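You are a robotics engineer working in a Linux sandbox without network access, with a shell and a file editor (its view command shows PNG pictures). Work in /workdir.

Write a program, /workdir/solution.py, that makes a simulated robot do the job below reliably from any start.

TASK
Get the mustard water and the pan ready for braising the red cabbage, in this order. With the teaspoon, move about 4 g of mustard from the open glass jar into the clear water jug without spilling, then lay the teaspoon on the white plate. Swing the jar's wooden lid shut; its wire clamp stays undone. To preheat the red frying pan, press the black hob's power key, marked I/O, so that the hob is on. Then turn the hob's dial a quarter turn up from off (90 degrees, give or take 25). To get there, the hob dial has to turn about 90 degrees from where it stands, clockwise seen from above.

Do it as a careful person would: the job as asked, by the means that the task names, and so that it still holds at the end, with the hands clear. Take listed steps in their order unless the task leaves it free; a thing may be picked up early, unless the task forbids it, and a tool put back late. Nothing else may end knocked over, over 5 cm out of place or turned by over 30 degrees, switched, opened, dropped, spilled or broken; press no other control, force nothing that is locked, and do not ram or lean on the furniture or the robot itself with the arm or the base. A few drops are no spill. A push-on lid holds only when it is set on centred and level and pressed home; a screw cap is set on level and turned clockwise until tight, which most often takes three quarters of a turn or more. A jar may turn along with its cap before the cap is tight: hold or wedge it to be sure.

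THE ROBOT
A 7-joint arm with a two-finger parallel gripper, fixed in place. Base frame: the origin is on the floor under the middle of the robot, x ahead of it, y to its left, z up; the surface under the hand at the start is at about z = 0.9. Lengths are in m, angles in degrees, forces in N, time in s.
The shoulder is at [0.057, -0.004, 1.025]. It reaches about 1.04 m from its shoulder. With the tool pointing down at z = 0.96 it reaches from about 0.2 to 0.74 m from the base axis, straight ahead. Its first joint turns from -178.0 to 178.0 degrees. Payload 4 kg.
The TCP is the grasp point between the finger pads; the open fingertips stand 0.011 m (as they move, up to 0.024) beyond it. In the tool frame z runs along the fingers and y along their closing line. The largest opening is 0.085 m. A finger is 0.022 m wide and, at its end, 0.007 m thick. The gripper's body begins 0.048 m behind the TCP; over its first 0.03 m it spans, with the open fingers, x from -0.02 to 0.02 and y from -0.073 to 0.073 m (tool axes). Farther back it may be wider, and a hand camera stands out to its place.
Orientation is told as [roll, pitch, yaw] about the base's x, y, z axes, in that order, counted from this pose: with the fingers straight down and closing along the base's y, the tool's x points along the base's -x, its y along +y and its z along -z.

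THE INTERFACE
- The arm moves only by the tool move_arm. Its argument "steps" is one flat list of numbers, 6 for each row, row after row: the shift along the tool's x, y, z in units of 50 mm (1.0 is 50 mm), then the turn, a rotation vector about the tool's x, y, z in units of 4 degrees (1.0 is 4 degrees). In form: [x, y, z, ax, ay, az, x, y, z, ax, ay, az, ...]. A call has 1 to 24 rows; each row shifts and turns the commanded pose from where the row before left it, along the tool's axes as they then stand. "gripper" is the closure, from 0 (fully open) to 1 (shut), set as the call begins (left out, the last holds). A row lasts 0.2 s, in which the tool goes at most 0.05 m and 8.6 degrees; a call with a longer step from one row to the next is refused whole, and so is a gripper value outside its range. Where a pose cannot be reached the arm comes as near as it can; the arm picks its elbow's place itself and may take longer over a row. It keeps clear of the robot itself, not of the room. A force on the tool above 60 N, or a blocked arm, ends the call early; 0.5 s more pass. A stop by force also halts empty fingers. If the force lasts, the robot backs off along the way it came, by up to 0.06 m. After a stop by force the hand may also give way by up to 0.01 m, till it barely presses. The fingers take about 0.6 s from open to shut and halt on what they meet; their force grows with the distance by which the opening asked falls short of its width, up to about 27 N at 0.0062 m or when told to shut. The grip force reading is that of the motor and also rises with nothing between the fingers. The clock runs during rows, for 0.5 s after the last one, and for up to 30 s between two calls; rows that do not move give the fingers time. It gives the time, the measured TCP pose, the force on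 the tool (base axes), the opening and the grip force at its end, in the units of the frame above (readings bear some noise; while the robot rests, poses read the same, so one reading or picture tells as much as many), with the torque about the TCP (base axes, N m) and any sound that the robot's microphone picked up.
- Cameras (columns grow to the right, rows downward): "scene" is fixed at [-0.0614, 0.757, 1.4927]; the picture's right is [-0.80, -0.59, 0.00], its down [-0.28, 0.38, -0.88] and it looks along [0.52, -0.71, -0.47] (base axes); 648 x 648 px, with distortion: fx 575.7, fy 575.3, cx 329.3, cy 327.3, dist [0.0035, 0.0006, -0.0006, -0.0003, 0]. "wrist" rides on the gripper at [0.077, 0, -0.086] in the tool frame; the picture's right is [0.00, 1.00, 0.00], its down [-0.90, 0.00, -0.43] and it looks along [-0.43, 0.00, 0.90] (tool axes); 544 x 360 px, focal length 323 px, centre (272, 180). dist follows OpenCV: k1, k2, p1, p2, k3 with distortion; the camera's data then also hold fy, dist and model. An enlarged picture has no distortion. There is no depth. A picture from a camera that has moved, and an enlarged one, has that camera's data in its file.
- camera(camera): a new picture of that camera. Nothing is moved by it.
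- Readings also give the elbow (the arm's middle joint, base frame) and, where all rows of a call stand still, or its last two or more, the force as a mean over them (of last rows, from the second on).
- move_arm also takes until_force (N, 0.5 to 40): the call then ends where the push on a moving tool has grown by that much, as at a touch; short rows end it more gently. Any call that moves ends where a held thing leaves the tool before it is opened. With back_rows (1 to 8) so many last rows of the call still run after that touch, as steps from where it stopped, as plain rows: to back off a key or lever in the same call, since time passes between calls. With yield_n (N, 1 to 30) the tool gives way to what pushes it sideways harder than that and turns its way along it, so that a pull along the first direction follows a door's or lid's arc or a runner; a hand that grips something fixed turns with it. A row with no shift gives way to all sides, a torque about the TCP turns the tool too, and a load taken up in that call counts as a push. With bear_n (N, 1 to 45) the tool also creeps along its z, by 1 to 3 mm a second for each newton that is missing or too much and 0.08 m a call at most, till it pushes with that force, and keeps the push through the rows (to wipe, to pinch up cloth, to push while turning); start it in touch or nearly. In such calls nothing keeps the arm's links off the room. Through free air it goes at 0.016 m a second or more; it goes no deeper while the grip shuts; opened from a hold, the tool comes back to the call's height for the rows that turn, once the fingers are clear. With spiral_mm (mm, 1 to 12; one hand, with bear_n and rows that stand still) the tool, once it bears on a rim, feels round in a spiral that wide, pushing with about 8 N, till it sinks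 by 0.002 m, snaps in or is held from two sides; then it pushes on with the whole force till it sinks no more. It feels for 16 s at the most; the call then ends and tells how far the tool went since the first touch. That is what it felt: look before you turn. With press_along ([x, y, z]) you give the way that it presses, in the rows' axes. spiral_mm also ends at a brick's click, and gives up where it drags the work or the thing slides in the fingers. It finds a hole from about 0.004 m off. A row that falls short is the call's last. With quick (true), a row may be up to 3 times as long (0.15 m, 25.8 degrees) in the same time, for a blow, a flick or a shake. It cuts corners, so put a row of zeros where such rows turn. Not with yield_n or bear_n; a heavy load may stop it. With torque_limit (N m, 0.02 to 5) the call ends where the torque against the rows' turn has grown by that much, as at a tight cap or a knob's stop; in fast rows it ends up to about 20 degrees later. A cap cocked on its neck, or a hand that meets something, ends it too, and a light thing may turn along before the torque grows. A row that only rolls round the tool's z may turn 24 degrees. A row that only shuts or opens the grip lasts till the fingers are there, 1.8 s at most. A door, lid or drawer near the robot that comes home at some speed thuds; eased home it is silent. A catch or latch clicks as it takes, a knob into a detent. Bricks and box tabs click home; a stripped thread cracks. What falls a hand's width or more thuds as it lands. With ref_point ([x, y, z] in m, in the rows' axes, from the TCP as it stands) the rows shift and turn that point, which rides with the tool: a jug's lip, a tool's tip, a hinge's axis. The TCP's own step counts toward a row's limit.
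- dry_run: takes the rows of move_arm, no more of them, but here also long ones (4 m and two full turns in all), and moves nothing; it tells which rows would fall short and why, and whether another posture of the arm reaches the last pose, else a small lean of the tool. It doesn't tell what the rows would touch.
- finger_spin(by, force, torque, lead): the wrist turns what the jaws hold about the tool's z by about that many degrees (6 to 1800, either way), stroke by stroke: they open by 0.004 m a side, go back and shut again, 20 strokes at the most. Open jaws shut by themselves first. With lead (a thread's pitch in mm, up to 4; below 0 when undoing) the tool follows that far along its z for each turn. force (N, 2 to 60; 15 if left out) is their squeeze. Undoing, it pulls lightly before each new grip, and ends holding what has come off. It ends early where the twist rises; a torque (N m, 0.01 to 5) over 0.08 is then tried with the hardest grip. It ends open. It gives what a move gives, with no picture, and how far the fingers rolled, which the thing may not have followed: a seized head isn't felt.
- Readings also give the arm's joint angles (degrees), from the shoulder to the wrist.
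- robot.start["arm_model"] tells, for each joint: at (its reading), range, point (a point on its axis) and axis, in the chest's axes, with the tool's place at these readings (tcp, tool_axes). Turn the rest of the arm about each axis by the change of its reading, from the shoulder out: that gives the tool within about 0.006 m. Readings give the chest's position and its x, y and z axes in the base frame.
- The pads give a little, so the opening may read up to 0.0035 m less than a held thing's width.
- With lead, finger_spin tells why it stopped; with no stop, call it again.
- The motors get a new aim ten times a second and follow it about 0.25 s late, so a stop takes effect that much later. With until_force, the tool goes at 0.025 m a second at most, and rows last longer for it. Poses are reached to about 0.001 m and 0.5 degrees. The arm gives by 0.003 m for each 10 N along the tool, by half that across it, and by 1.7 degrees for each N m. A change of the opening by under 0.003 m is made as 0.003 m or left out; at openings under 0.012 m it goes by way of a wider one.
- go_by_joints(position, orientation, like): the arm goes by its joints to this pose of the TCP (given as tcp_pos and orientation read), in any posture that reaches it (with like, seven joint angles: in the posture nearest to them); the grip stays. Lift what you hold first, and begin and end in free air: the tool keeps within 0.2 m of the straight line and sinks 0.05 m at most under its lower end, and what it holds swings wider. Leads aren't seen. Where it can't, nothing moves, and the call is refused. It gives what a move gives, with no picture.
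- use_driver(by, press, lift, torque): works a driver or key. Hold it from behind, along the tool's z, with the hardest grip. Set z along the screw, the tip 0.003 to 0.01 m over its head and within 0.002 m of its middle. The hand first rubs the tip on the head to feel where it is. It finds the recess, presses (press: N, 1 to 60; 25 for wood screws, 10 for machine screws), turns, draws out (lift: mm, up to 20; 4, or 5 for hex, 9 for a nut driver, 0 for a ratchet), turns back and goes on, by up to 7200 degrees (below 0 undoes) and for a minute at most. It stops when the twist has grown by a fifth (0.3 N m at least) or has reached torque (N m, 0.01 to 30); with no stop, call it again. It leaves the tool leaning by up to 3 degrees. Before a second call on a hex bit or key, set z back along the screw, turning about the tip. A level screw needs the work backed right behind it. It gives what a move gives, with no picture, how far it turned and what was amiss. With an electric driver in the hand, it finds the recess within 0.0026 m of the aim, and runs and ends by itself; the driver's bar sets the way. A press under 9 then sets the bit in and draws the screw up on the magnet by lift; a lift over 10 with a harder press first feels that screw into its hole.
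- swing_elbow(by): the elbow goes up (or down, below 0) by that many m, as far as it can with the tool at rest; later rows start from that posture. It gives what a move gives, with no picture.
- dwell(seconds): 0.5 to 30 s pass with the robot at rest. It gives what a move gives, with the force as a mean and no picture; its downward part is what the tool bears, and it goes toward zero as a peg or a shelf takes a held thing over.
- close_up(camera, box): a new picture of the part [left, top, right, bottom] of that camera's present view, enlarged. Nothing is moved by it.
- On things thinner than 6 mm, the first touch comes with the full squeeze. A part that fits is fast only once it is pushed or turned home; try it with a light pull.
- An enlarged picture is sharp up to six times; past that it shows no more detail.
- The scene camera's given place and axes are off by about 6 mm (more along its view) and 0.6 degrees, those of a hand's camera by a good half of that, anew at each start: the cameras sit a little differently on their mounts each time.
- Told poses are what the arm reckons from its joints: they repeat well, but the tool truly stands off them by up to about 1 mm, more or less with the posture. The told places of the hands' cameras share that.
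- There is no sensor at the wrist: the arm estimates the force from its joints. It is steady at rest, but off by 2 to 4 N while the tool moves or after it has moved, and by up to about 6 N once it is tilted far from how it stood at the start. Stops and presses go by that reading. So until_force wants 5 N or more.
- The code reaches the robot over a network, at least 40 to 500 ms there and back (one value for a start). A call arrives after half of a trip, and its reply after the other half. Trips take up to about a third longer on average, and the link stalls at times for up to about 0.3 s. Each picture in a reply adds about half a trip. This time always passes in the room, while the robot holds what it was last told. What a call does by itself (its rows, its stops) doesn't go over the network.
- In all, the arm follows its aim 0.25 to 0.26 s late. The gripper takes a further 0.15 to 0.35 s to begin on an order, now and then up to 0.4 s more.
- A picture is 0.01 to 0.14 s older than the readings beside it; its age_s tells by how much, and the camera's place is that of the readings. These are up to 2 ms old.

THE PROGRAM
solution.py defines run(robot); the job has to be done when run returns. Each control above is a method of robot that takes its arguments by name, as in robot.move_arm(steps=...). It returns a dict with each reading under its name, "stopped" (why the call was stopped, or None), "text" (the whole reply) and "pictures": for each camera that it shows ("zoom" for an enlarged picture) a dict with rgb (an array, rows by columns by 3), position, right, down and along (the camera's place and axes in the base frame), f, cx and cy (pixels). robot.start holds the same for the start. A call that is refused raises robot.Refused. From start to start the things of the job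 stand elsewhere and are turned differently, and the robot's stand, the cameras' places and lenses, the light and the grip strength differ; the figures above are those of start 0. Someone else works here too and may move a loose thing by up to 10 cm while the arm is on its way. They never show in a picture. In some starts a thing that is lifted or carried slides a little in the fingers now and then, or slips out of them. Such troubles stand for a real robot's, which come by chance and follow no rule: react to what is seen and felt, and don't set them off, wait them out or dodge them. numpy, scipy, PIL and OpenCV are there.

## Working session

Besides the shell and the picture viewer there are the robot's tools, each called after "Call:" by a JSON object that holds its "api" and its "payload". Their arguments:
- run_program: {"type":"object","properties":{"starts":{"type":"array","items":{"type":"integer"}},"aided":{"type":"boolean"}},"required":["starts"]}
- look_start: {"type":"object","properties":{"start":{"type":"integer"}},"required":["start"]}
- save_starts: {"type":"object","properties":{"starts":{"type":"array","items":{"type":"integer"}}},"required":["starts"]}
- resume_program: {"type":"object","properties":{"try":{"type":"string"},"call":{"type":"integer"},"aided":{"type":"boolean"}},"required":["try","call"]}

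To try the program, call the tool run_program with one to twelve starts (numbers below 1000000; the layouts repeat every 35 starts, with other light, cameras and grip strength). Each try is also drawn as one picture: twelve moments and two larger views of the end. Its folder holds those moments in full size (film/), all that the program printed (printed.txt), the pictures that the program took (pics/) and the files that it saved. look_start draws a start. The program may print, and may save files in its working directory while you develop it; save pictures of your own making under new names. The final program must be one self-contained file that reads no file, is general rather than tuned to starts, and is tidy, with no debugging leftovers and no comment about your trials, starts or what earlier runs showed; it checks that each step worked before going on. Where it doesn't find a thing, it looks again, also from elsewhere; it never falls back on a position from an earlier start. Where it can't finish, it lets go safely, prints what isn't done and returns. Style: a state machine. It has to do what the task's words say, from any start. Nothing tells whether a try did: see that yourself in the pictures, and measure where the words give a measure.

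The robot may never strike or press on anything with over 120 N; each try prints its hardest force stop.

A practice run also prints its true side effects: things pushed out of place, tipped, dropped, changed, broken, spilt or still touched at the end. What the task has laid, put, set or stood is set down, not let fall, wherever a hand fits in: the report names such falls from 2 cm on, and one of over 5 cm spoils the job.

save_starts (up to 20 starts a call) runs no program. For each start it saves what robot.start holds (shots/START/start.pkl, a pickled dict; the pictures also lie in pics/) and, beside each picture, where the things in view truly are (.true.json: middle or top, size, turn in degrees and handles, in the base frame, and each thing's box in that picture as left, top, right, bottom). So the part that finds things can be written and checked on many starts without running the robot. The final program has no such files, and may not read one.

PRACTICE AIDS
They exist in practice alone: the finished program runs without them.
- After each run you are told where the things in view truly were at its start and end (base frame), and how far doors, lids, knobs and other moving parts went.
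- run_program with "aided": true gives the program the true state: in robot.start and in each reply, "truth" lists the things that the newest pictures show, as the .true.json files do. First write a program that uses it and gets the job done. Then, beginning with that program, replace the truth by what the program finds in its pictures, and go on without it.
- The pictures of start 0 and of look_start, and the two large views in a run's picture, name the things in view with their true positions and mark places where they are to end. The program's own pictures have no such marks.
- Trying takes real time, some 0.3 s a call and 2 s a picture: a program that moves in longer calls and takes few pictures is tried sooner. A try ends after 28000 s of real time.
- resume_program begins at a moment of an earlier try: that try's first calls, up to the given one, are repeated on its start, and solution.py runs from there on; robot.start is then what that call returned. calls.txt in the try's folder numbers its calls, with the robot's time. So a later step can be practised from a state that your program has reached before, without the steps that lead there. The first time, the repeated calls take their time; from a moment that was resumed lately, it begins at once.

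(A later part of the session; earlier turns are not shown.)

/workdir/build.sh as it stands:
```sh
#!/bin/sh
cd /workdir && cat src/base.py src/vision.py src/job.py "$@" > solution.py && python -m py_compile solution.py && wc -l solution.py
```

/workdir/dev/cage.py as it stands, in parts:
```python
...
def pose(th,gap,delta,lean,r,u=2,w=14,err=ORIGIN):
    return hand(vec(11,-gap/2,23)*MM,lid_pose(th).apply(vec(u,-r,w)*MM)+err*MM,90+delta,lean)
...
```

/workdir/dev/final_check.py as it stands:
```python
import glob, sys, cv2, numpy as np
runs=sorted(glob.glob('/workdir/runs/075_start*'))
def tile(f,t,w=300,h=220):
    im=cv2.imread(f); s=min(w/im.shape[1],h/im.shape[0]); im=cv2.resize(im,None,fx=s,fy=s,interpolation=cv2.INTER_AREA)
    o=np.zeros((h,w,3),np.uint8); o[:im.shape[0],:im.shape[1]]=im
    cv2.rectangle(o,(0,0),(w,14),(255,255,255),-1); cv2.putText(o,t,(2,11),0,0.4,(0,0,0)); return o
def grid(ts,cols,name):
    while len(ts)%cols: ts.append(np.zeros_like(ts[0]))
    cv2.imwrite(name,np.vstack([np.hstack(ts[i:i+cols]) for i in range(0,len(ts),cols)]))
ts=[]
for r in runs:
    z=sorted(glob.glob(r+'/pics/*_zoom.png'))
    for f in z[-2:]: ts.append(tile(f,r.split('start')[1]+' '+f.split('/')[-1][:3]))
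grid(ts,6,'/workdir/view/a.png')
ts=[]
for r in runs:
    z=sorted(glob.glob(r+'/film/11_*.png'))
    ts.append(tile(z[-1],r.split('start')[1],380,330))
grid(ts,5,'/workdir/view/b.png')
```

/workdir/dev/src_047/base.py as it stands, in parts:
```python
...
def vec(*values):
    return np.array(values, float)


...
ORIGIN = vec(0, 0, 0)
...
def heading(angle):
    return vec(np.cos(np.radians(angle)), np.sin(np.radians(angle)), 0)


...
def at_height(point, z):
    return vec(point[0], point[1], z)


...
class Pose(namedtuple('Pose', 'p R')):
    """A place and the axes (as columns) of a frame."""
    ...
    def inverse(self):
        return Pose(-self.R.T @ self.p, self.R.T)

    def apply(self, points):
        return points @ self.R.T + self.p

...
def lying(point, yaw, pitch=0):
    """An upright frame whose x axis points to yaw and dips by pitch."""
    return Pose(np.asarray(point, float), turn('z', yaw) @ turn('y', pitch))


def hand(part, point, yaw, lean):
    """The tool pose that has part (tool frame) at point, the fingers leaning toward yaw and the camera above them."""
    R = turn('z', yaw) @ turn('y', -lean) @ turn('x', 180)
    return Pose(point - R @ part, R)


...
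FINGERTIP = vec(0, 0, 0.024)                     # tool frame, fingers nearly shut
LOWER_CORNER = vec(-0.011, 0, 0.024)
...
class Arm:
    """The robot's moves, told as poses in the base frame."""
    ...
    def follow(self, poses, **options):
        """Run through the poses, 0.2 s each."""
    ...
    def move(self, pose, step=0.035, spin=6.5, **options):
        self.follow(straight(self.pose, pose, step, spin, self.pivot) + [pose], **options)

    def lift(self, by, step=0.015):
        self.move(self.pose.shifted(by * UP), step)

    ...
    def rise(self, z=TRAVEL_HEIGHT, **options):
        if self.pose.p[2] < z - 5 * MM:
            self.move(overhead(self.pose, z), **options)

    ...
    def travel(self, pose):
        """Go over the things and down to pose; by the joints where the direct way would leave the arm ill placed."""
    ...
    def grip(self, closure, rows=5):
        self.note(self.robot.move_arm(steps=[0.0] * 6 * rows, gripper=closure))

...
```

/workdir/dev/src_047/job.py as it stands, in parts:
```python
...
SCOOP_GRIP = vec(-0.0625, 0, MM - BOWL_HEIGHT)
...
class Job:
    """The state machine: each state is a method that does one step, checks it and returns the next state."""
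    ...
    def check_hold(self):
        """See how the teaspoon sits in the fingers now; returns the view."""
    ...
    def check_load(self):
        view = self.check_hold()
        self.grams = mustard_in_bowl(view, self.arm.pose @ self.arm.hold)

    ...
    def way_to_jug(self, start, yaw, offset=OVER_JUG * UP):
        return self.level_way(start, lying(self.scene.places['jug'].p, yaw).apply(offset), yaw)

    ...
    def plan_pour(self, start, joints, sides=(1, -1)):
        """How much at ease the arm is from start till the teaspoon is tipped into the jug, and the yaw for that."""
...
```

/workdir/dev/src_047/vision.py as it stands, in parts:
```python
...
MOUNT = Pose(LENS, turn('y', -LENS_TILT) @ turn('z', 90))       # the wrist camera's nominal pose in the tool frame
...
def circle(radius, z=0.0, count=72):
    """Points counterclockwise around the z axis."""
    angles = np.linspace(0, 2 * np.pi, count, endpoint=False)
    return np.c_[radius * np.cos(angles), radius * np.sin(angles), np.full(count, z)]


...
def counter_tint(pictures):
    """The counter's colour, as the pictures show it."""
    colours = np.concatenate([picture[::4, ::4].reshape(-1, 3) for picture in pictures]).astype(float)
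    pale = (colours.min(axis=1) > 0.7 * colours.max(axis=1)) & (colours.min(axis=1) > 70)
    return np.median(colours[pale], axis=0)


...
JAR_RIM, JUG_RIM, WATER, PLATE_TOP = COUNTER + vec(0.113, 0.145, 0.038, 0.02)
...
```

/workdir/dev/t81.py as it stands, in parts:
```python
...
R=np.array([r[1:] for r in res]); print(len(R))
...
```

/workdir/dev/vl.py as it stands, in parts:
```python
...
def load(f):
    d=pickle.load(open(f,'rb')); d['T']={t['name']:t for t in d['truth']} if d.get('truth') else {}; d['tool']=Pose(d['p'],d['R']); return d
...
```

View /workdir/view/a.png

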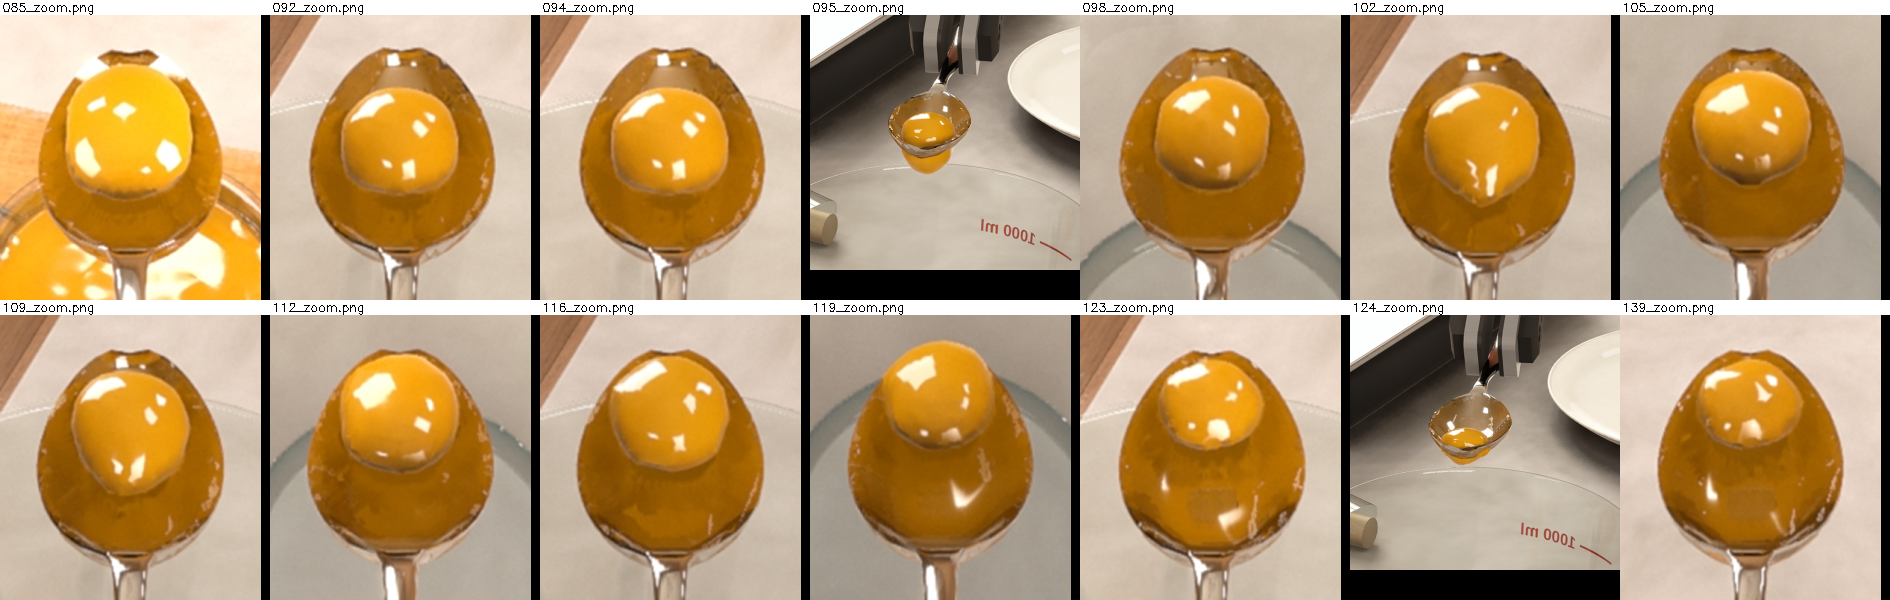

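View /workdir/view/b.png

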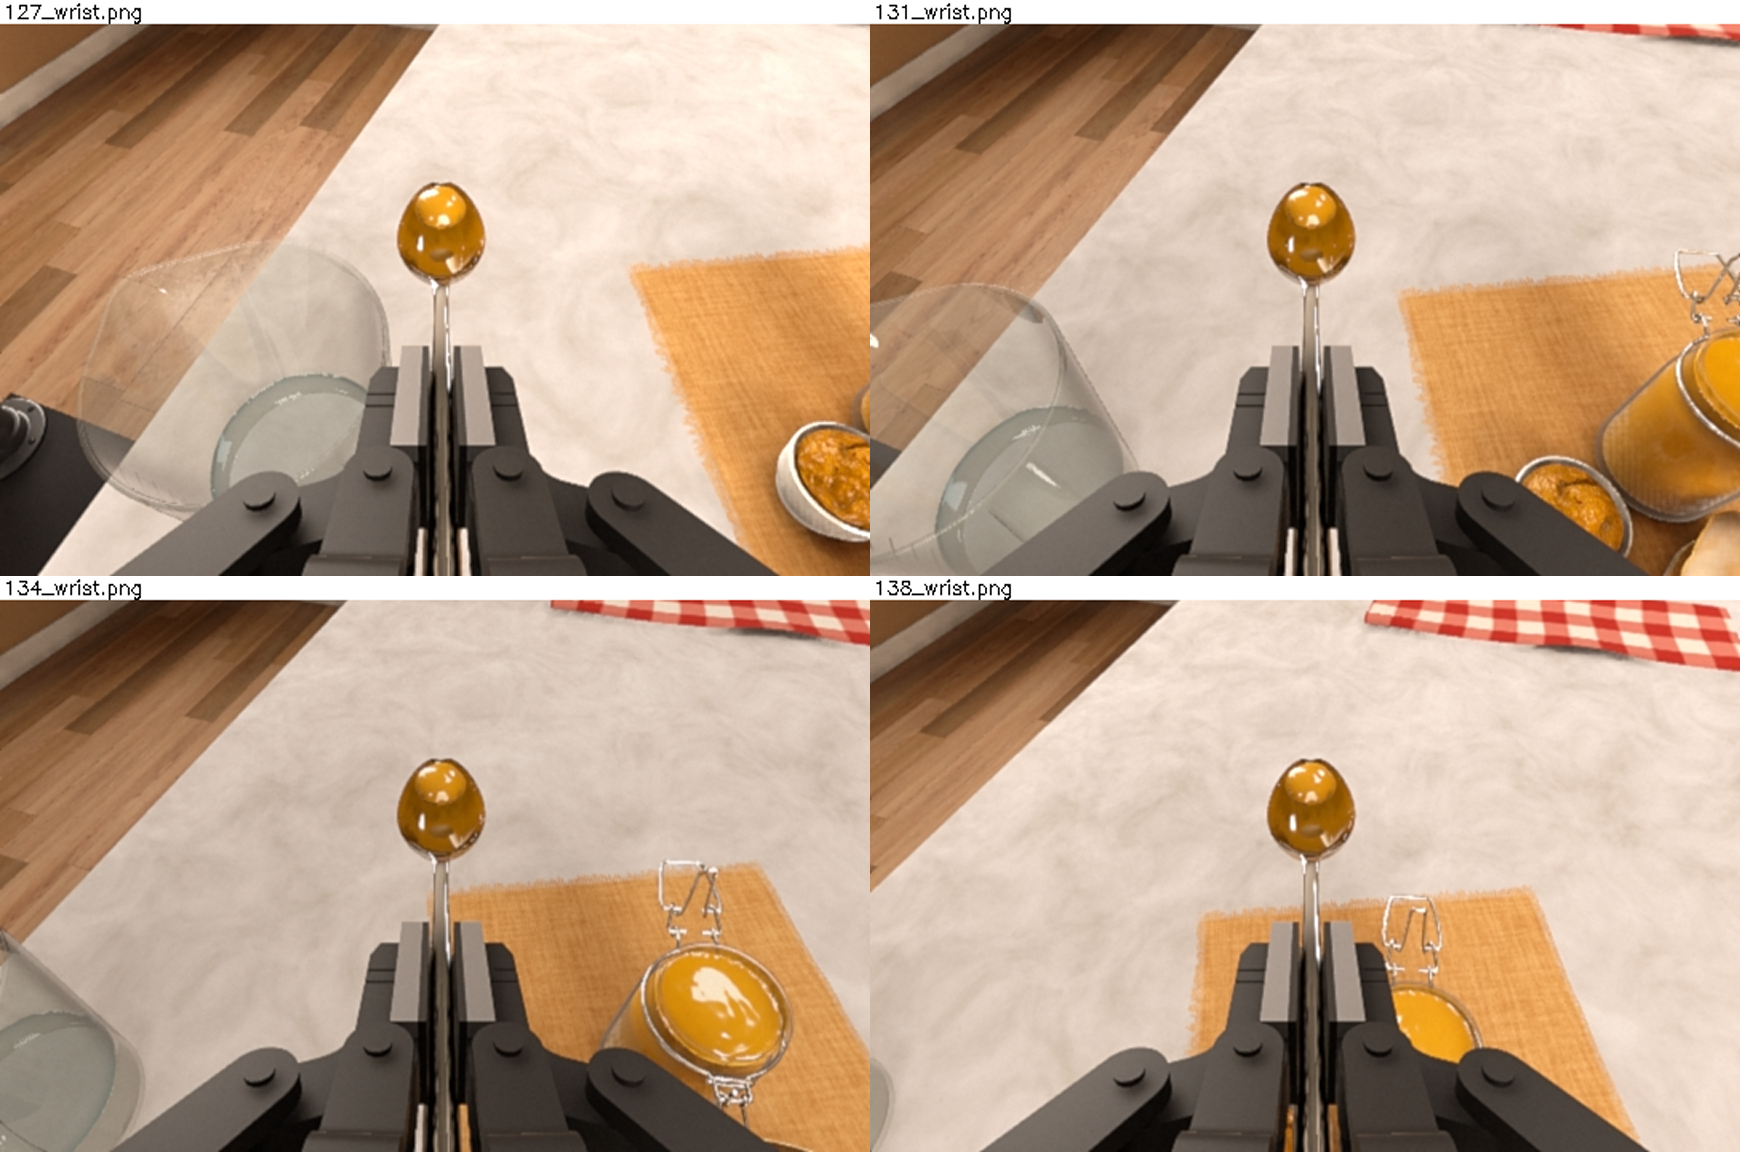

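```bash
cd /workdir && cat > dev/x_h0.py <<'EOF'

def setup(robot):
    job = Job(robot); arm, scene = job.arm, job.scene
    scene.mount = MOUNT
    scene.tint = counter_tint([robot.camera(camera='wrist')['pictures']['wrist']['rgb']])
    sp = lying(ORIGIN, 0)
    arm.hold = hand(LOWER_CORNER, sp.apply(SCOOP_GRIP), 0, 62).inverse() @ sp
    job.check_hold(); job.check_hold()
    cam = robot.camera(camera='scene')['pictures']['scene']
    def side(point=None, half=35):
        d = ((arm.pose @ arm.hold).p if point is None else point) - np.array(cam['position']); z = d @ cam['along']
        u, v = cam['cx'] + cam['f'] * (d @ cam['right']) / z, cam['cy'] + cam['f'] * (d @ cam['down']) / z
        robot.close_up(camera='scene', box=[int(u - half), int(v - half), int(u + half), int(v + half)])
    def read(tag):
        job.check_load(); s = arm.pose @ arm.hold
        print(tag, '%.2f g' % job.grams, 'pitch %.1f' % -np.degrees(np.arcsin(s.R[2, 0])), s.p.round(3), 'yaw %.0f' % s.yaw, flush=True)
    return job, arm, scene, side, read
EOF
cat > dev/x_h2.py <<'EOF'

def run(robot):
    job, arm, scene, side, read = setup(robot)
    read('scooped'); side()
    scene.places['jug'] = lying(at_height(vec(0.327, 0.206, 0) - 0.0148 * heading(-13), JUG_RIM), 0)
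    _, yaw = job.plan_pour(arm.pose, arm.joints)
    way = job.way_to_jug(arm.pose, yaw)
    print(len(way), 'rows')
    for k in range(0, len(way), 5):
        arm.follow(way[k:k + 5]); read('row %d' % (k + 5)); side()
EOF
./build.sh dev/x_h0.py dev/x_h2.py
```

```text
1595 solution.py
```

Call:
{"api": "resume_program", "payload": {"try": "075_start934720", "call": 66}}

```text
start 934720: the program ran to its end; ended at 182 s after 24 calls; force stops 0; side effects: spilled 4 ml or g; teaspoon is still touched; something was spilt; picture: runs/077_start934720/film.png
truly, at the start (base frame, m): teaspoon middle [0.343, 0.405, 0.907], turned 142.0 degrees; clip-top mustard jar middle [0.65, 0.351, 0.957], turned -76.0 degrees; water jug middle [0.327, 0.206, 0.972], turned -13.0 degrees; side plate middle [0.393, -0.252, 0.91], turned 13.0 degrees; wooden jar lid middle [0.67, 0.272, 1.022], turned to 125.0 degrees (shut 0.0, open 125.0); hob power key middle [0.587, -0.145, 0.952], slid to -0.0 (shut 0.0, open 0.002); hob dial middle [0.587, -0.335, 0.965], turned to 0.0 degrees (shut 0.0, open 235.0); silicone turner middle [0.647, -0.015, 0.908], turned 180.0 degrees
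truly, at the end (base frame, m): teaspoon middle [0.328, 0.164, 1.085], turned 110.0 degrees; clip-top mustard jar middle [0.65, 0.351, 0.957], turned -76.0 degrees; water jug middle [0.327, 0.206, 0.972], turned -13.0 degrees; side plate middle [0.393, -0.252, 0.91], turned 13.0 degrees; wooden jar lid middle [0.67, 0.272, 1.022], turned to 125.0 degrees (shut 0.0, open 125.0); hob power key middle [0.587, -0.145, 0.952], slid to -0.0 (shut 0.0, open 0.002); heap of mustard middle [0.595, 0.294, 0.927]; little mustard dish middle [0.595, 0.293, 0.918], turned -92.0 degrees; utensil drawer middle [0.406, 0.25, 0.768], slid to 0.0 (shut 0.0, open 0.34); frankfurter sausage middle [0.65, 0.247, 0.927]; hot dog bun middle [0.656, 0.24, 0.931]; silicone turner middle [0.647, -0.015, 0.908], turned 180.0 degrees; wire clamp lever middle [0.637, 0.401, 1.017], turned to 154.6 degrees (shut 0.0, open 155.0); wire clamp loop middle [0.634, 0.413, 1.006], turned to 235.0 degrees (shut 0.0, open 235.0); wire clamp bow middle [0.63, 0.427, 1.007], slid to -0.0 (shut 0.0, open 0.009); burlap cloth middle [0.664, 0.329, 0.901], its own corners [[0.467, 0.436, 0.901], [0.617, 0.109, 0.901], [0.862, 0.222, 0.901], [0.715, 0.55, 0.901]], 100% lying open
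truly, parts that move: wooden jar lid turns from 0 (shut) to 125 (open) degrees: 125 at the start, 125 to 125 on the way, 125 at the end; hob power key slides from 0 (shut) to 2 (open) mm: -0 at the start, -0 to -0 on the way, -0 at the end; hob dial turns from 0 (shut) to 235 (open) degrees: 0 at the start, 0 to 0 on the way, 0 at the end; wire clamp lever turns from 0 (shut) to 155 (open) degrees: 155 at the start, 154.6 to 155 on the way, 154.6 at the end; wire clamp bow slides from 0 (shut) to 9 (open) mm: -0 at the start, -0 to -0 on the way, -0 at the end; wire clamp loop turns from 0 (shut) to 235 (open) degrees: 235 at the start, 235 to 235 on the way, 235 at the end; utensil drawer slides from 0 (shut) to 340 (open) mm: 0 at the start, 0 to 0 on the way, 0 at the end
scooped 3.57 g pitch 1.0 [0.652 0.349 1.044] yaw 40
26 rows
row 5 2.65 g pitch 0.3 [0.652 0.348 1.086] yaw 40
row 10 2.64 g pitch 0.8 [0.562 0.324 1.086] yaw 57
row 15 2.15 g pitch 0.1 [0.475 0.292 1.087] yaw 74
row 20 1.98 g pitch -0.2 [0.392 0.252 1.087] yaw 92
row 25 1.81 g pitch -0.5 [0.312 0.209 1.087] yaw 110
row 30 1.83 g pitch -0.3 [0.314 0.209 1.087] yaw 110
```

```bash
cd /workdir && python3 - <<'EOF'
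exec(open('/workdir/dev/final_check.py').read().split("ts=[]")[0])
r='/workdir/runs/077_start934720'
fs=[f for f in sorted(glob.glob(r+'/pics/*.png')) if 'zoom' in f][-14:]
ts=[]
for f in fs[0::2]+fs[1::2]:
    im=cv2.imread(f); h,w=im.shape[:2]
    if w!=h: im=im[int(h*.12):int(h*.68),int(w*.34):int(w*.66)]
    else: im=im[int(h*.2):int(h*.8),int(w*.2):int(w*.8)]
    im=cv2.resize(im,None,fx=2,fy=2,interpolation=cv2.INTER_CUBIC)
    cv2.imwrite('/tmp/t.png',im); ts.append(tile('/tmp/t.png',f.split('/')[-1],270,300))
grid(ts,7,'/workdir/view/a.png')
EOF
for r in runs/05[2-9]* runs/06[0-7]*; do echo $r $(tail -3 $r/solution.py | tr '\n' ' '| cut -c1-100); done
```

```text
runs/052_start30 def run(robot): robot.camera(camera="wrist")
runs/053_start31 def run(robot): robot.camera(camera="wrist")
runs/054_start33 def run(robot): robot.camera(camera="wrist")
runs/055_start34 def run(robot): robot.camera(camera="wrist")
runs/056_start174007 def run(robot): robot.camera(camera="wrist")
runs/057_start194238 def run(robot): robot.camera(camera="wrist")
runs/058_start422792 def run(robot): robot.camera(camera="wrist")
runs/059_start448997 def run(robot): robot.camera(camera="wrist")
runs/060_start486927 def run(robot): robot.camera(camera="wrist")
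runs/061_start490285 def run(robot): robot.camera(camera="wrist")
runs/062_start516512 def run(robot): robot.camera(camera="wrist")
runs/063_start783102 def run(robot): robot.camera(camera="wrist")
runs/064_start885311 def run(robot): robot.camera(camera="wrist")
runs/065_start735 scene.shot(jar.apply(aim), 0.12) scene.shot(jar.apply(vec(0.08, 0, 0.012)), 0.08)
runs/066_start735 job.shut_lid(); job.check_lid() for _ in range(3): arm.wait(4); arm.robot.camera(cam
runs/067_start735 arm.move(behind(jar, side, a), step=0.002); peek(job, a) for k in range(4): arm.
```

View /workdir/view/a.png

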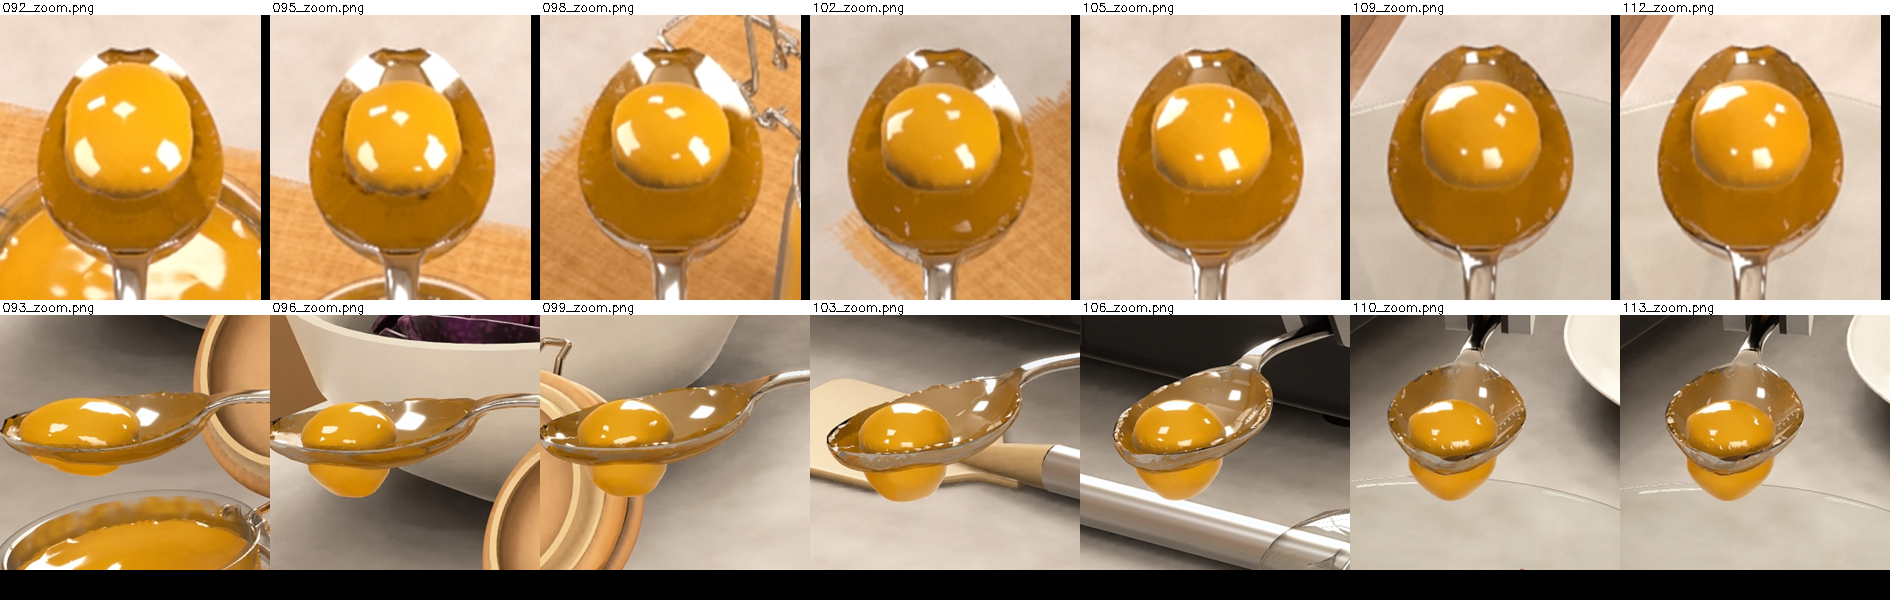

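```bash
cd /workdir && cat > dev/x_h3.py <<'EOF'

def run(robot):
    job, arm, scene, side, read = setup(robot)
    read('scooped')
    scene.places['jug'] = lying(at_height(vec(0.327, 0.206, 0) - 0.0148 * heading(-13), JUG_RIM), 0)
    _, yaw = job.plan_pour(arm.pose, arm.joints)
    way = job.way_to_jug(arm.pose, yaw)
    arm.move(Pose(at_height(arm.pose.p, way[-1].p[2]), arm.pose.R), step=0.002)
    read('lifted slowly'); side()
    arm.follow(job.way_to_jug(arm.pose, yaw))
    read('over jug'); side()
EOF
./build.sh dev/x_h0.py dev/x_h3.py
```

```text
1596 solution.py
```

Call:
{"api": "resume_program", "payload": {"try": "075_start934720", "call": 66}}

```text
start 934720: the program ran to its end; ended at 175 s after 11 calls; force stops 0; side effects: spilled 4 ml or g; teaspoon is still touched; something was spilt; picture: runs/078_start934720/film.png
truly, at the start (base frame, m): teaspoon middle [0.343, 0.405, 0.907], turned 142.0 degrees; clip-top mustard jar middle [0.65, 0.351, 0.957], turned -76.0 degrees; water jug middle [0.327, 0.206, 0.972], turned -13.0 degrees; side plate middle [0.393, -0.252, 0.91], turned 13.0 degrees; wooden jar lid middle [0.67, 0.272, 1.022], turned to 125.0 degrees (shut 0.0, open 125.0); hob power key middle [0.587, -0.145, 0.952], slid to -0.0 (shut 0.0, open 0.002); hob dial middle [0.587, -0.335, 0.965], turned to 0.0 degrees (shut 0.0, open 235.0); silicone turner middle [0.647, -0.015, 0.908], turned 180.0 degrees
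truly, at the end (base frame, m): teaspoon middle [0.328, 0.163, 1.084], turned 110.0 degrees; clip-top mustard jar middle [0.65, 0.351, 0.957], turned -76.0 degrees; water jug middle [0.327, 0.206, 0.972], turned -13.0 degrees; side plate middle [0.393, -0.252, 0.91], turned 13.0 degrees; wooden jar lid middle [0.67, 0.272, 1.022], turned to 125.0 degrees (shut 0.0, open 125.0); hob power key middle [0.587, -0.145, 0.952], slid to -0.0 (shut 0.0, open 0.002); heap of mustard middle [0.595, 0.294, 0.927]; little mustard dish middle [0.595, 0.293, 0.918], turned -92.0 degrees; utensil drawer middle [0.406, 0.25, 0.768], slid to 0.0 (shut 0.0, open 0.34); frankfurter sausage middle [0.65, 0.247, 0.927]; hot dog bun middle [0.656, 0.24, 0.931]; silicone turner middle [0.647, -0.015, 0.908], turned 180.0 degrees; wire clamp lever middle [0.637, 0.401, 1.017], turned to 154.4 degrees (shut 0.0, open 155.0); wire clamp loop middle [0.634, 0.413, 1.006], turned to 235.0 degrees (shut 0.0, open 235.0); wire clamp bow middle [0.63, 0.427, 1.007], slid to -0.0 (shut 0.0, open 0.009); burlap cloth middle [0.664, 0.329, 0.901], its own corners [[0.467, 0.436, 0.901], [0.617, 0.109, 0.901], [0.862, 0.222, 0.901], [0.715, 0.55, 0.901]], 100% lying open
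truly, parts that move: wooden jar lid turns from 0 (shut) to 125 (open) degrees: 125 at the start, 125 to 125 on the way, 125 at the end; hob power key slides from 0 (shut) to 2 (open) mm: -0 at the start, -0 to -0 on the way, -0 at the end; hob dial turns from 0 (shut) to 235 (open) degrees: 0 at the start, 0 to 0 on the way, 0 at the end; wire clamp lever turns from 0 (shut) to 155 (open) degrees: 154.6 at the start, 154.4 to 154.6 on the way, 154.4 at the end; wire clamp loop turns from 0 (shut) to 235 (open) degrees: 235 at the start, 235 to 235 on the way, 235 at the end; wire clamp bow slides from 0 (shut) to 9 (open) mm: -0 at the start, -0 to -0 on the way, -0 at the end; utensil drawer slides from 0 (shut) to 340 (open) mm: 0 at the start, 0 to 0 on the way, 0 at the end
scooped 3.57 g pitch 1.0 [0.652 0.349 1.044] yaw 40
lifted slowly 2.46 g pitch 0.3 [0.652 0.348 1.085] yaw 40
over jug 1.96 g pitch 0.0 [0.313 0.209 1.086] yaw 110
```

```bash
cd /workdir && cat > dev/dish75.py <<'EOF'
exec(open('/workdir/dev/final_check.py').read().split("ts=[]")[0])
import json
JAR={'179845':(0.65,0.301),'268242':(0.65,0.351),'272309':(0.65,0.351),'413889':(0.65,0.351),'428811':(0.65,0.351),'473696':(0.65,0.401),'739831':(0.65,0.351),'84188':(0.7,0.451),'934720':(0.65,0.351),'935679':(0.65,0.351),'96173':(0.65,0.401),'977990':(0.7,0.301)}
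ts=[]
for r in runs:
    n=r.split('start')[1]; jar=np.array([*JAR[n],1.013]); P=np.array([jar[0]-0.055,jar[1]-0.058,0.932])
    found=[]
    for f in sorted(glob.glob(r+'/pics/*_zoom.png')):
        j=json.load(open(f[:-4]+'.json')); d=jar-j['position']; z=d@j['along']
        if abs(z-0.25)<0.02 and np.hypot(d@j['right'],d@j['down'])<0.045 and j['along'][2]<-0.8: found.append((f,j))
    for f,j in (found[0],found[-1]):
        g=np.linspace(-0.045,0.045,300); pts=np.stack(np.broadcast_arrays(P[0]-g[:,None],P[1]-g,P[2]),-1)-j['position']
        z=pts@j['along']; uv=np.stack([j['cx']+j['f']*(pts@j['right'])/z,j['cy']+j['f']*(pts@j['down'])/z],-1).astype(np.float32)
        cv2.imwrite('/tmp/t.png',cv2.remap(cv2.imread(f),uv,None,cv2.INTER_CUBIC)); ts.append(tile('/tmp/t.png',n+' '+f.split('/')[-1][:3],300,300))
grid(ts,6,'/workdir/view/a.png')
EOF
python3 dev/dish75.py; python3 - <<'EOF'
import glob
for r in sorted(glob.glob('/workdir/runs/075_*')):
    calls=[l.split() for l in open(r+'/calls.txt') if l[0].isdigit()]
    kinds=[c[3] for c in calls]
    cu=[i for i,k in enumerate(kinds) if k=='close_up']
    after=[cu.index(i) for i in cu if kinds[i-1]=='dwell']
    print(r[14:], 'over jug at call', calls[cu[after[-2]+1]][0], 'poured', calls[cu[after[-1]]][0])
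EOF
printf 'def run(robot):\n    robot.camera(camera="wrist")\n' > solution.py
```

```text
075_start179845 over jug at call 65 poured 69
075_start268242 over jug at call 67 poured 71
075_start272309 over jug at call 83 poured 87
075_start413889 over jug at call 66 poured 70
075_start428811 over jug at call 48 poured 52
075_start473696 over jug at call 67 poured 71
075_start739831 over jug at call 65 poured 69
075_start84188 over jug at call 66 poured 70
075_start934720 over jug at call 69 poured 73
075_start935679 over jug at call 47 poured 51
075_start96173 over jug at call 67 poured 71
075_start977990 over jug at call 135 poured 139
```

View /workdir/view/a.png

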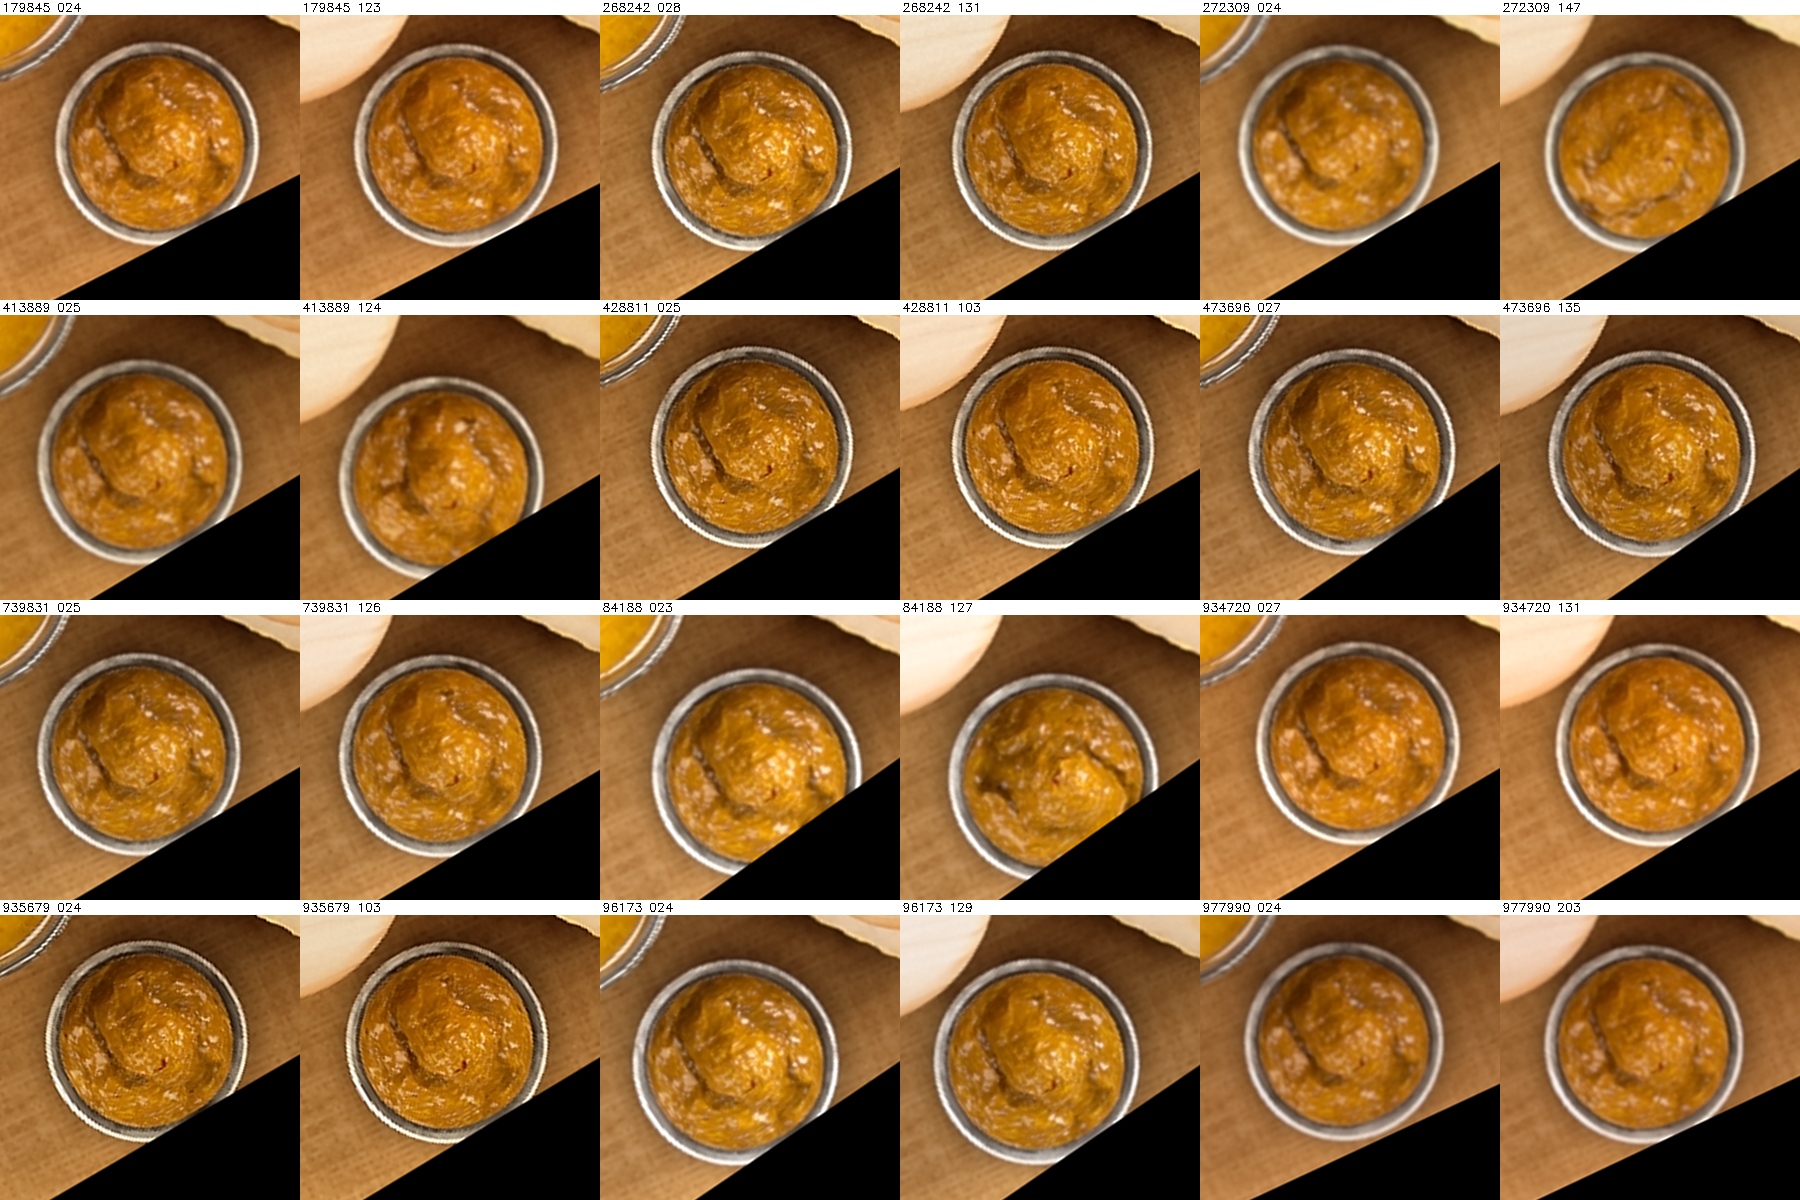

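```bash
cd /workdir && cat > dev/dishturn.py <<'EOF'
import glob, json, sys, cv2, numpy as np
def crops(r):
    out=[]
    for f in sorted(glob.glob(r+'/pics/*_zoom.png')):
        j=json.load(open(f[:-4]+'.json')); p,a=np.array(j['position']),np.array(j['along'])
        if a[2]>-0.8: continue
        hit=p+0.25*a
        if abs(hit[2]-1.013)<0.015 and hit[0]>0.6 and hit[1]>0.25 and 0.15<j['cy']*2/j['f']*0.25<0.17:
            jar=np.round(hit[:2]/0.05)*0.05; P=np.array([jar[0]-0.055,jar[1]-0.057,0.932])
            g=np.linspace(-0.06,0.06,400); pts=np.stack(np.broadcast_arrays(P[0]-g[:,None],P[1]-g,P[2]),-1)-p
            z=pts@a; uv=np.stack([j['cx']+j['f']*(pts@j['right'])/z,j['cy']+j['f']*(pts@j['down'])/z],-1).astype(np.float32)
            out.append(cv2.remap(cv2.imread(f),uv,None,cv2.INTER_CUBIC))
    return out[0],out[-1]
def centre(im):
    b=cv2.GaussianBlur(im[...,0].astype(np.float32),(0,0),2); k=np.zeros((221,221),np.float32); cv2.circle(k,(110,110),98,1,6)
    s=cv2.filter2D(b,-1,k/k.sum(),borderType=cv2.BORDER_CONSTANT); y,x=np.unravel_index(s.argmax(),s.shape); return int(x),int(y)
def flat(im):
    g=im[...,2].astype(np.float32); return cv2.GaussianBlur(g,(0,0),2)-cv2.GaussianBlur(g,(0,0),10)
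for r in sorted(sum((glob.glob('/workdir/runs/%s_start*'%p) for p in sys.argv[1:]),[])):
    try: a,b=crops(r)
    except IndexError: print(r[14:],'no pictures'); continue
    ca,cb=centre(a),centre(b); A,B=flat(a),flat(b); sc=[]
    for t in range(-180,180,2):
        M=cv2.getRotationMatrix2D(ca,t,1); T=cv2.getRectSubPix(cv2.warpAffine(A,M,(400,400)),(100,100),ca)
        sc.append((cv2.matchTemplate(cv2.getRectSubPix(B,(120,120),cb),T,cv2.TM_CCOEFF_NORMED).max(),t))
    print('%-16s turned %4d deg (match %.2f), moved %.0f mm'%(r[14:],max(sc)[1],max(sc)[0],0.3*np.hypot(*np.subtract(ca,cb))))
EOF
python3 dev/dishturn.py 046 047 075
cat > dev/x_c1.py <<'EOF'

def run(robot):
    arm = Arm(robot); p = vec(0.647, -0.015, 0.903)
    at = lambda yaw, dy, dz: hand(FINGERTIP, p + vec(0, dy, dz), yaw, 0)
    arm.travel(at(0, 0, 0.05)); arm.grip(0.4); arm.move(at(0, 0, 0), step=0.01); arm.grip(1.0); print(arm.width)
    arm.move(at(0, 0.02, 0.003), step=0.005); arm.move(at(40, 0.02, 0.003), spin=3); arm.move(at(40, 0.02, 0)); arm.grip(0.4); arm.lift(0.1)
    arm.rise(gripper=0.0)
EOF
./build.sh dev/x_c1.py
```

```text
046_start30      turned    0 deg (match 1.00), moved 0 mm
046_start31      turned  -72 deg (match 0.25), moved 29 mm
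046_start32      turned  150 deg (match 0.49), moved 11 mm
046_start33      turned  174 deg (match 0.61), moved 16 mm
046_start34      turned   -8 deg (match 0.94), moved 1 mm
047_start174007  turned -146 deg (match 0.30), moved 5 mm
047_start194238  turned   -6 deg (match 0.95), moved 0 mm
047_start196401  turned   -2 deg (match 0.96), moved 0 mm
047_start422792  turned    0 deg (match 1.00), moved 0 mm
047_start448997  turned   34 deg (match 0.67), moved 7 mm
047_start486927  turned   70 deg (match 0.43), moved 11 mm
047_start490285  turned   -6 deg (match 0.96), moved 0 mm
047_start497723  turned    0 deg (match 0.96), moved 0 mm
047_start516512  turned   -4 deg (match 0.96), moved 1 mm
047_start783102 no pictures
047_start885311  turned   -4 deg (match 0.95), moved 0 mm
047_start913469  turned  102 deg (match 0.48), moved 43 mm
075_start179845  turned   -4 deg (match 0.96), moved 1 mm
075_start268242  turned   -6 deg (match 0.94), moved 0 mm
075_start272309  turned   78 deg (match 0.40), moved 3 mm
075_start413889  turned  -32 deg (match 0.69), moved 5 mm
075_start428811  turned   -6 deg (match 0.93), moved 0 mm
075_start473696  turned    0 deg (match 1.00), moved 0 mm
075_start739831  turned  -10 deg (match 0.93), moved 1 mm
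075_start84188   turned  106 deg (match 0.35), moved 48 mm
075_start934720  turned   -4 deg (match 0.97), moved 1 mm
075_start935679  turned   -4 deg (match 0.97), moved 0 mm
075_start96173   turned   -6 deg (match 0.95), moved 0 mm
075_start977990  turned   -8 deg (match 0.95), moved 1 mm
1575 solution.py
```

Call:
{"api": "run_program", "payload": {"starts": [805], "aided": true}}

```text
start 805: the program ran to its end; ended at 26 s after 11 calls; force stops 0; side effects: spatula was pushed out of place; picture: runs/079_start805/film.png
truly, at the start (base frame, m): teaspoon middle [0.26, 0.294, 0.907], turned -101.0 degrees; clip-top mustard jar middle [0.65, 0.351, 0.957], turned -76.0 degrees; water jug middle [0.329, 0.067, 0.972], turned -115.0 degrees; side plate middle [0.344, -0.195, 0.91], turned 3.0 degrees; wooden jar lid middle [0.67, 0.272, 1.022], turned to 125.0 degrees (shut 0.0, open 125.0); hob power key middle [0.587, -0.145, 0.952], slid to -0.0 (shut 0.0, open 0.002); hob dial middle [0.587, -0.335, 0.965], turned to 0.0 degrees (shut 0.0, open 235.0); silicone turner middle [0.647, -0.015, 0.908], turned 180.0 degrees
truly, at the end (base frame, m): teaspoon middle [0.26, 0.294, 0.907], turned -101.0 degrees; clip-top mustard jar middle [0.65, 0.351, 0.957], turned -76.0 degrees; water jug middle [0.329, 0.067, 0.972], turned -115.0 degrees; side plate middle [0.344, -0.195, 0.91], turned 3.0 degrees; wooden jar lid middle [0.67, 0.272, 1.022], turned to 125.0 degrees (shut 0.0, open 125.0); hob power key middle [0.587, -0.145, 0.952], slid to -0.0 (shut 0.0, open 0.002); hob dial middle [0.587, -0.335, 0.965], turned to 0.0 degrees (shut 0.0, open 235.0); silicone turner middle [0.647, 0.005, 0.908], turned -140.0 degrees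; red cabbage shred middle [0.891, 0.038, 0.954], turned 126.0 degrees; hot dog bun middle [0.656, 0.24, 0.931]; red cabbage shred middle [0.892, 0.054, 0.939], turned -121.0 degrees; frankfurter sausage middle [0.65, 0.247, 0.927]; red cabbage shred middle [0.891, 0.056, 0.935], turned 21.0 degrees; glass hob middle [0.735, -0.25, 0.926], turned -90.0 degrees; red cabbage shred middle [0.925, 0.078, 0.959], turned -137.0 degrees; heap of mustard middle [0.595, 0.294, 0.927]
truly, parts that move: wooden jar lid turns from 0 (shut) to 125 (open) degrees: 125 at the start, 125 to 125 on the way, 125 at the end; hob power key slides from 0 (shut) to 2 (open) mm: -0 at the start, -0 to -0 on the way, -0 at the end; hob dial turns from 0 (shut) to 235 (open) degrees: 0 at the start, 0 to 0 on the way, 0 at the end
0.0105
```

```bash
cd /workdir && python3 - <<'EOF'
import glob, json, numpy as np
for r in sorted(glob.glob('runs/04[67]_start*')+glob.glob('runs/075_start*')):
    z=sorted(glob.glob(r+'/pics/*_zoom.png')); js=[json.load(open(f[:-4]+'.json')) for f in z]
    idx=[]
    for i,j in enumerate(js):
        p,a=np.array(j['position']),np.array(j['along']); hit=p+0.25*a
        if a[2]<-0.8 and abs(hit[2]-1.013)<0.015 and hit[0]>0.6 and hit[1]>0.25 and 0.15<j['cy']*2/j['f']*0.25<0.17: idx.append(i)
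    if not idx: print(r[5:],'-'); continue
    j=js[idx[-1]-1]; hit=np.array(js[idx[-1]]['position'])+0.25*np.array(js[idx[-1]]['along'])
    print('%-16s'%r[5:],'layout',int(r.split('start')[1])%35,'jar',hit[:2].round(2),'cam',np.round(j['position'],3),'right yaw %.0f'%np.degrees(np.arctan2(j['right'][1],j['right'][0])))
EOF
```

```text
046_start30      layout 30 jar [0.7  0.25] cam [ 0.408 -0.356  1.249] right yaw -136
046_start31      layout 31 jar [0.65 0.35] cam [0.674 0.183 1.224] right yaw -25
046_start32      layout 32 jar [0.65 0.4 ] cam [0.671 0.235 1.224] right yaw -26
046_start33      layout 33 jar [0.65 0.35] cam [0.673 0.184 1.223] right yaw -25
046_start34      layout 34 jar [0.7 0.4] cam [0.725 0.234 1.224] right yaw -26
047_start174007  layout 22 jar [0.7 0.3] cam [0.722 0.134 1.224] right yaw -25
047_start194238  layout 23 jar [0.65 0.25] cam [0.673 0.084 1.224] right yaw -25
047_start196401  layout 16 jar [0.65 0.35] cam [0.673 0.183 1.224] right yaw -26
047_start422792  layout 27 jar [0.7 0.3] cam [0.722 0.134 1.225] right yaw -25
047_start448997  layout 17 jar [0.65 0.35] cam [0.673 0.183 1.224] right yaw -26
047_start486927  layout 7 jar [0.65 0.35] cam [0.673 0.184 1.224] right yaw -26
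047_start490285  layout 5 jar [0.7  0.35] cam [0.725 0.183 1.224] right yaw -25
047_start497723  layout 23 jar [0.65 0.25] cam [ 0.372 -0.296  1.248] right yaw -133
047_start516512  layout 17 jar [0.65 0.35] cam [0.675 0.183 1.224] right yaw -25
047_start783102 -
047_start885311  layout 21 jar [0.7 0.3] cam [0.723 0.132 1.224] right yaw -26
047_start913469  layout 4 jar [0.65 0.4 ] cam [0.674 0.233 1.223] right yaw -26
075_start179845  layout 15 jar [0.65 0.3 ] cam [0.672 0.133 1.224] right yaw -25
075_start268242  layout 2 jar [0.65 0.35] cam [0.672 0.184 1.224] right yaw -25
075_start272309  layout 9 jar [0.65 0.35] cam [0.673 0.185 1.224] right yaw -26
075_start413889  layout 14 jar [0.65 0.35] cam [0.67  0.182 1.224] right yaw -25
075_start428811  layout 26 jar [0.65 0.35] cam [0.674 0.184 1.224] right yaw -26
075_start473696  layout 6 jar [0.65 0.4 ] cam [0.671 0.233 1.224] right yaw -26
075_start739831  layout 1 jar [0.65 0.35] cam [0.674 0.183 1.224] right yaw -25
075_start84188   layout 13 jar [0.7  0.45] cam [0.721 0.284 1.224] right yaw -26
075_start934720  layout 10 jar [0.65 0.35] cam [0.674 0.183 1.223] right yaw -26
075_start935679  layout 24 jar [0.65 0.35] cam [0.673 0.184 1.224] right yaw -26
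075_start96173   layout 28 jar [0.65 0.4 ] cam [0.673 0.234 1.224] right yaw -26
075_start977990  layout 20 jar [0.7 0.3] cam [0.722 0.133 1.224] right yaw -26
```

```bash
cd /workdir && printf 'def run(robot):\n    robot.camera(camera="wrist")\n    robot.camera(camera="scene")\n' > solution.py
```

```text
(no output)
```

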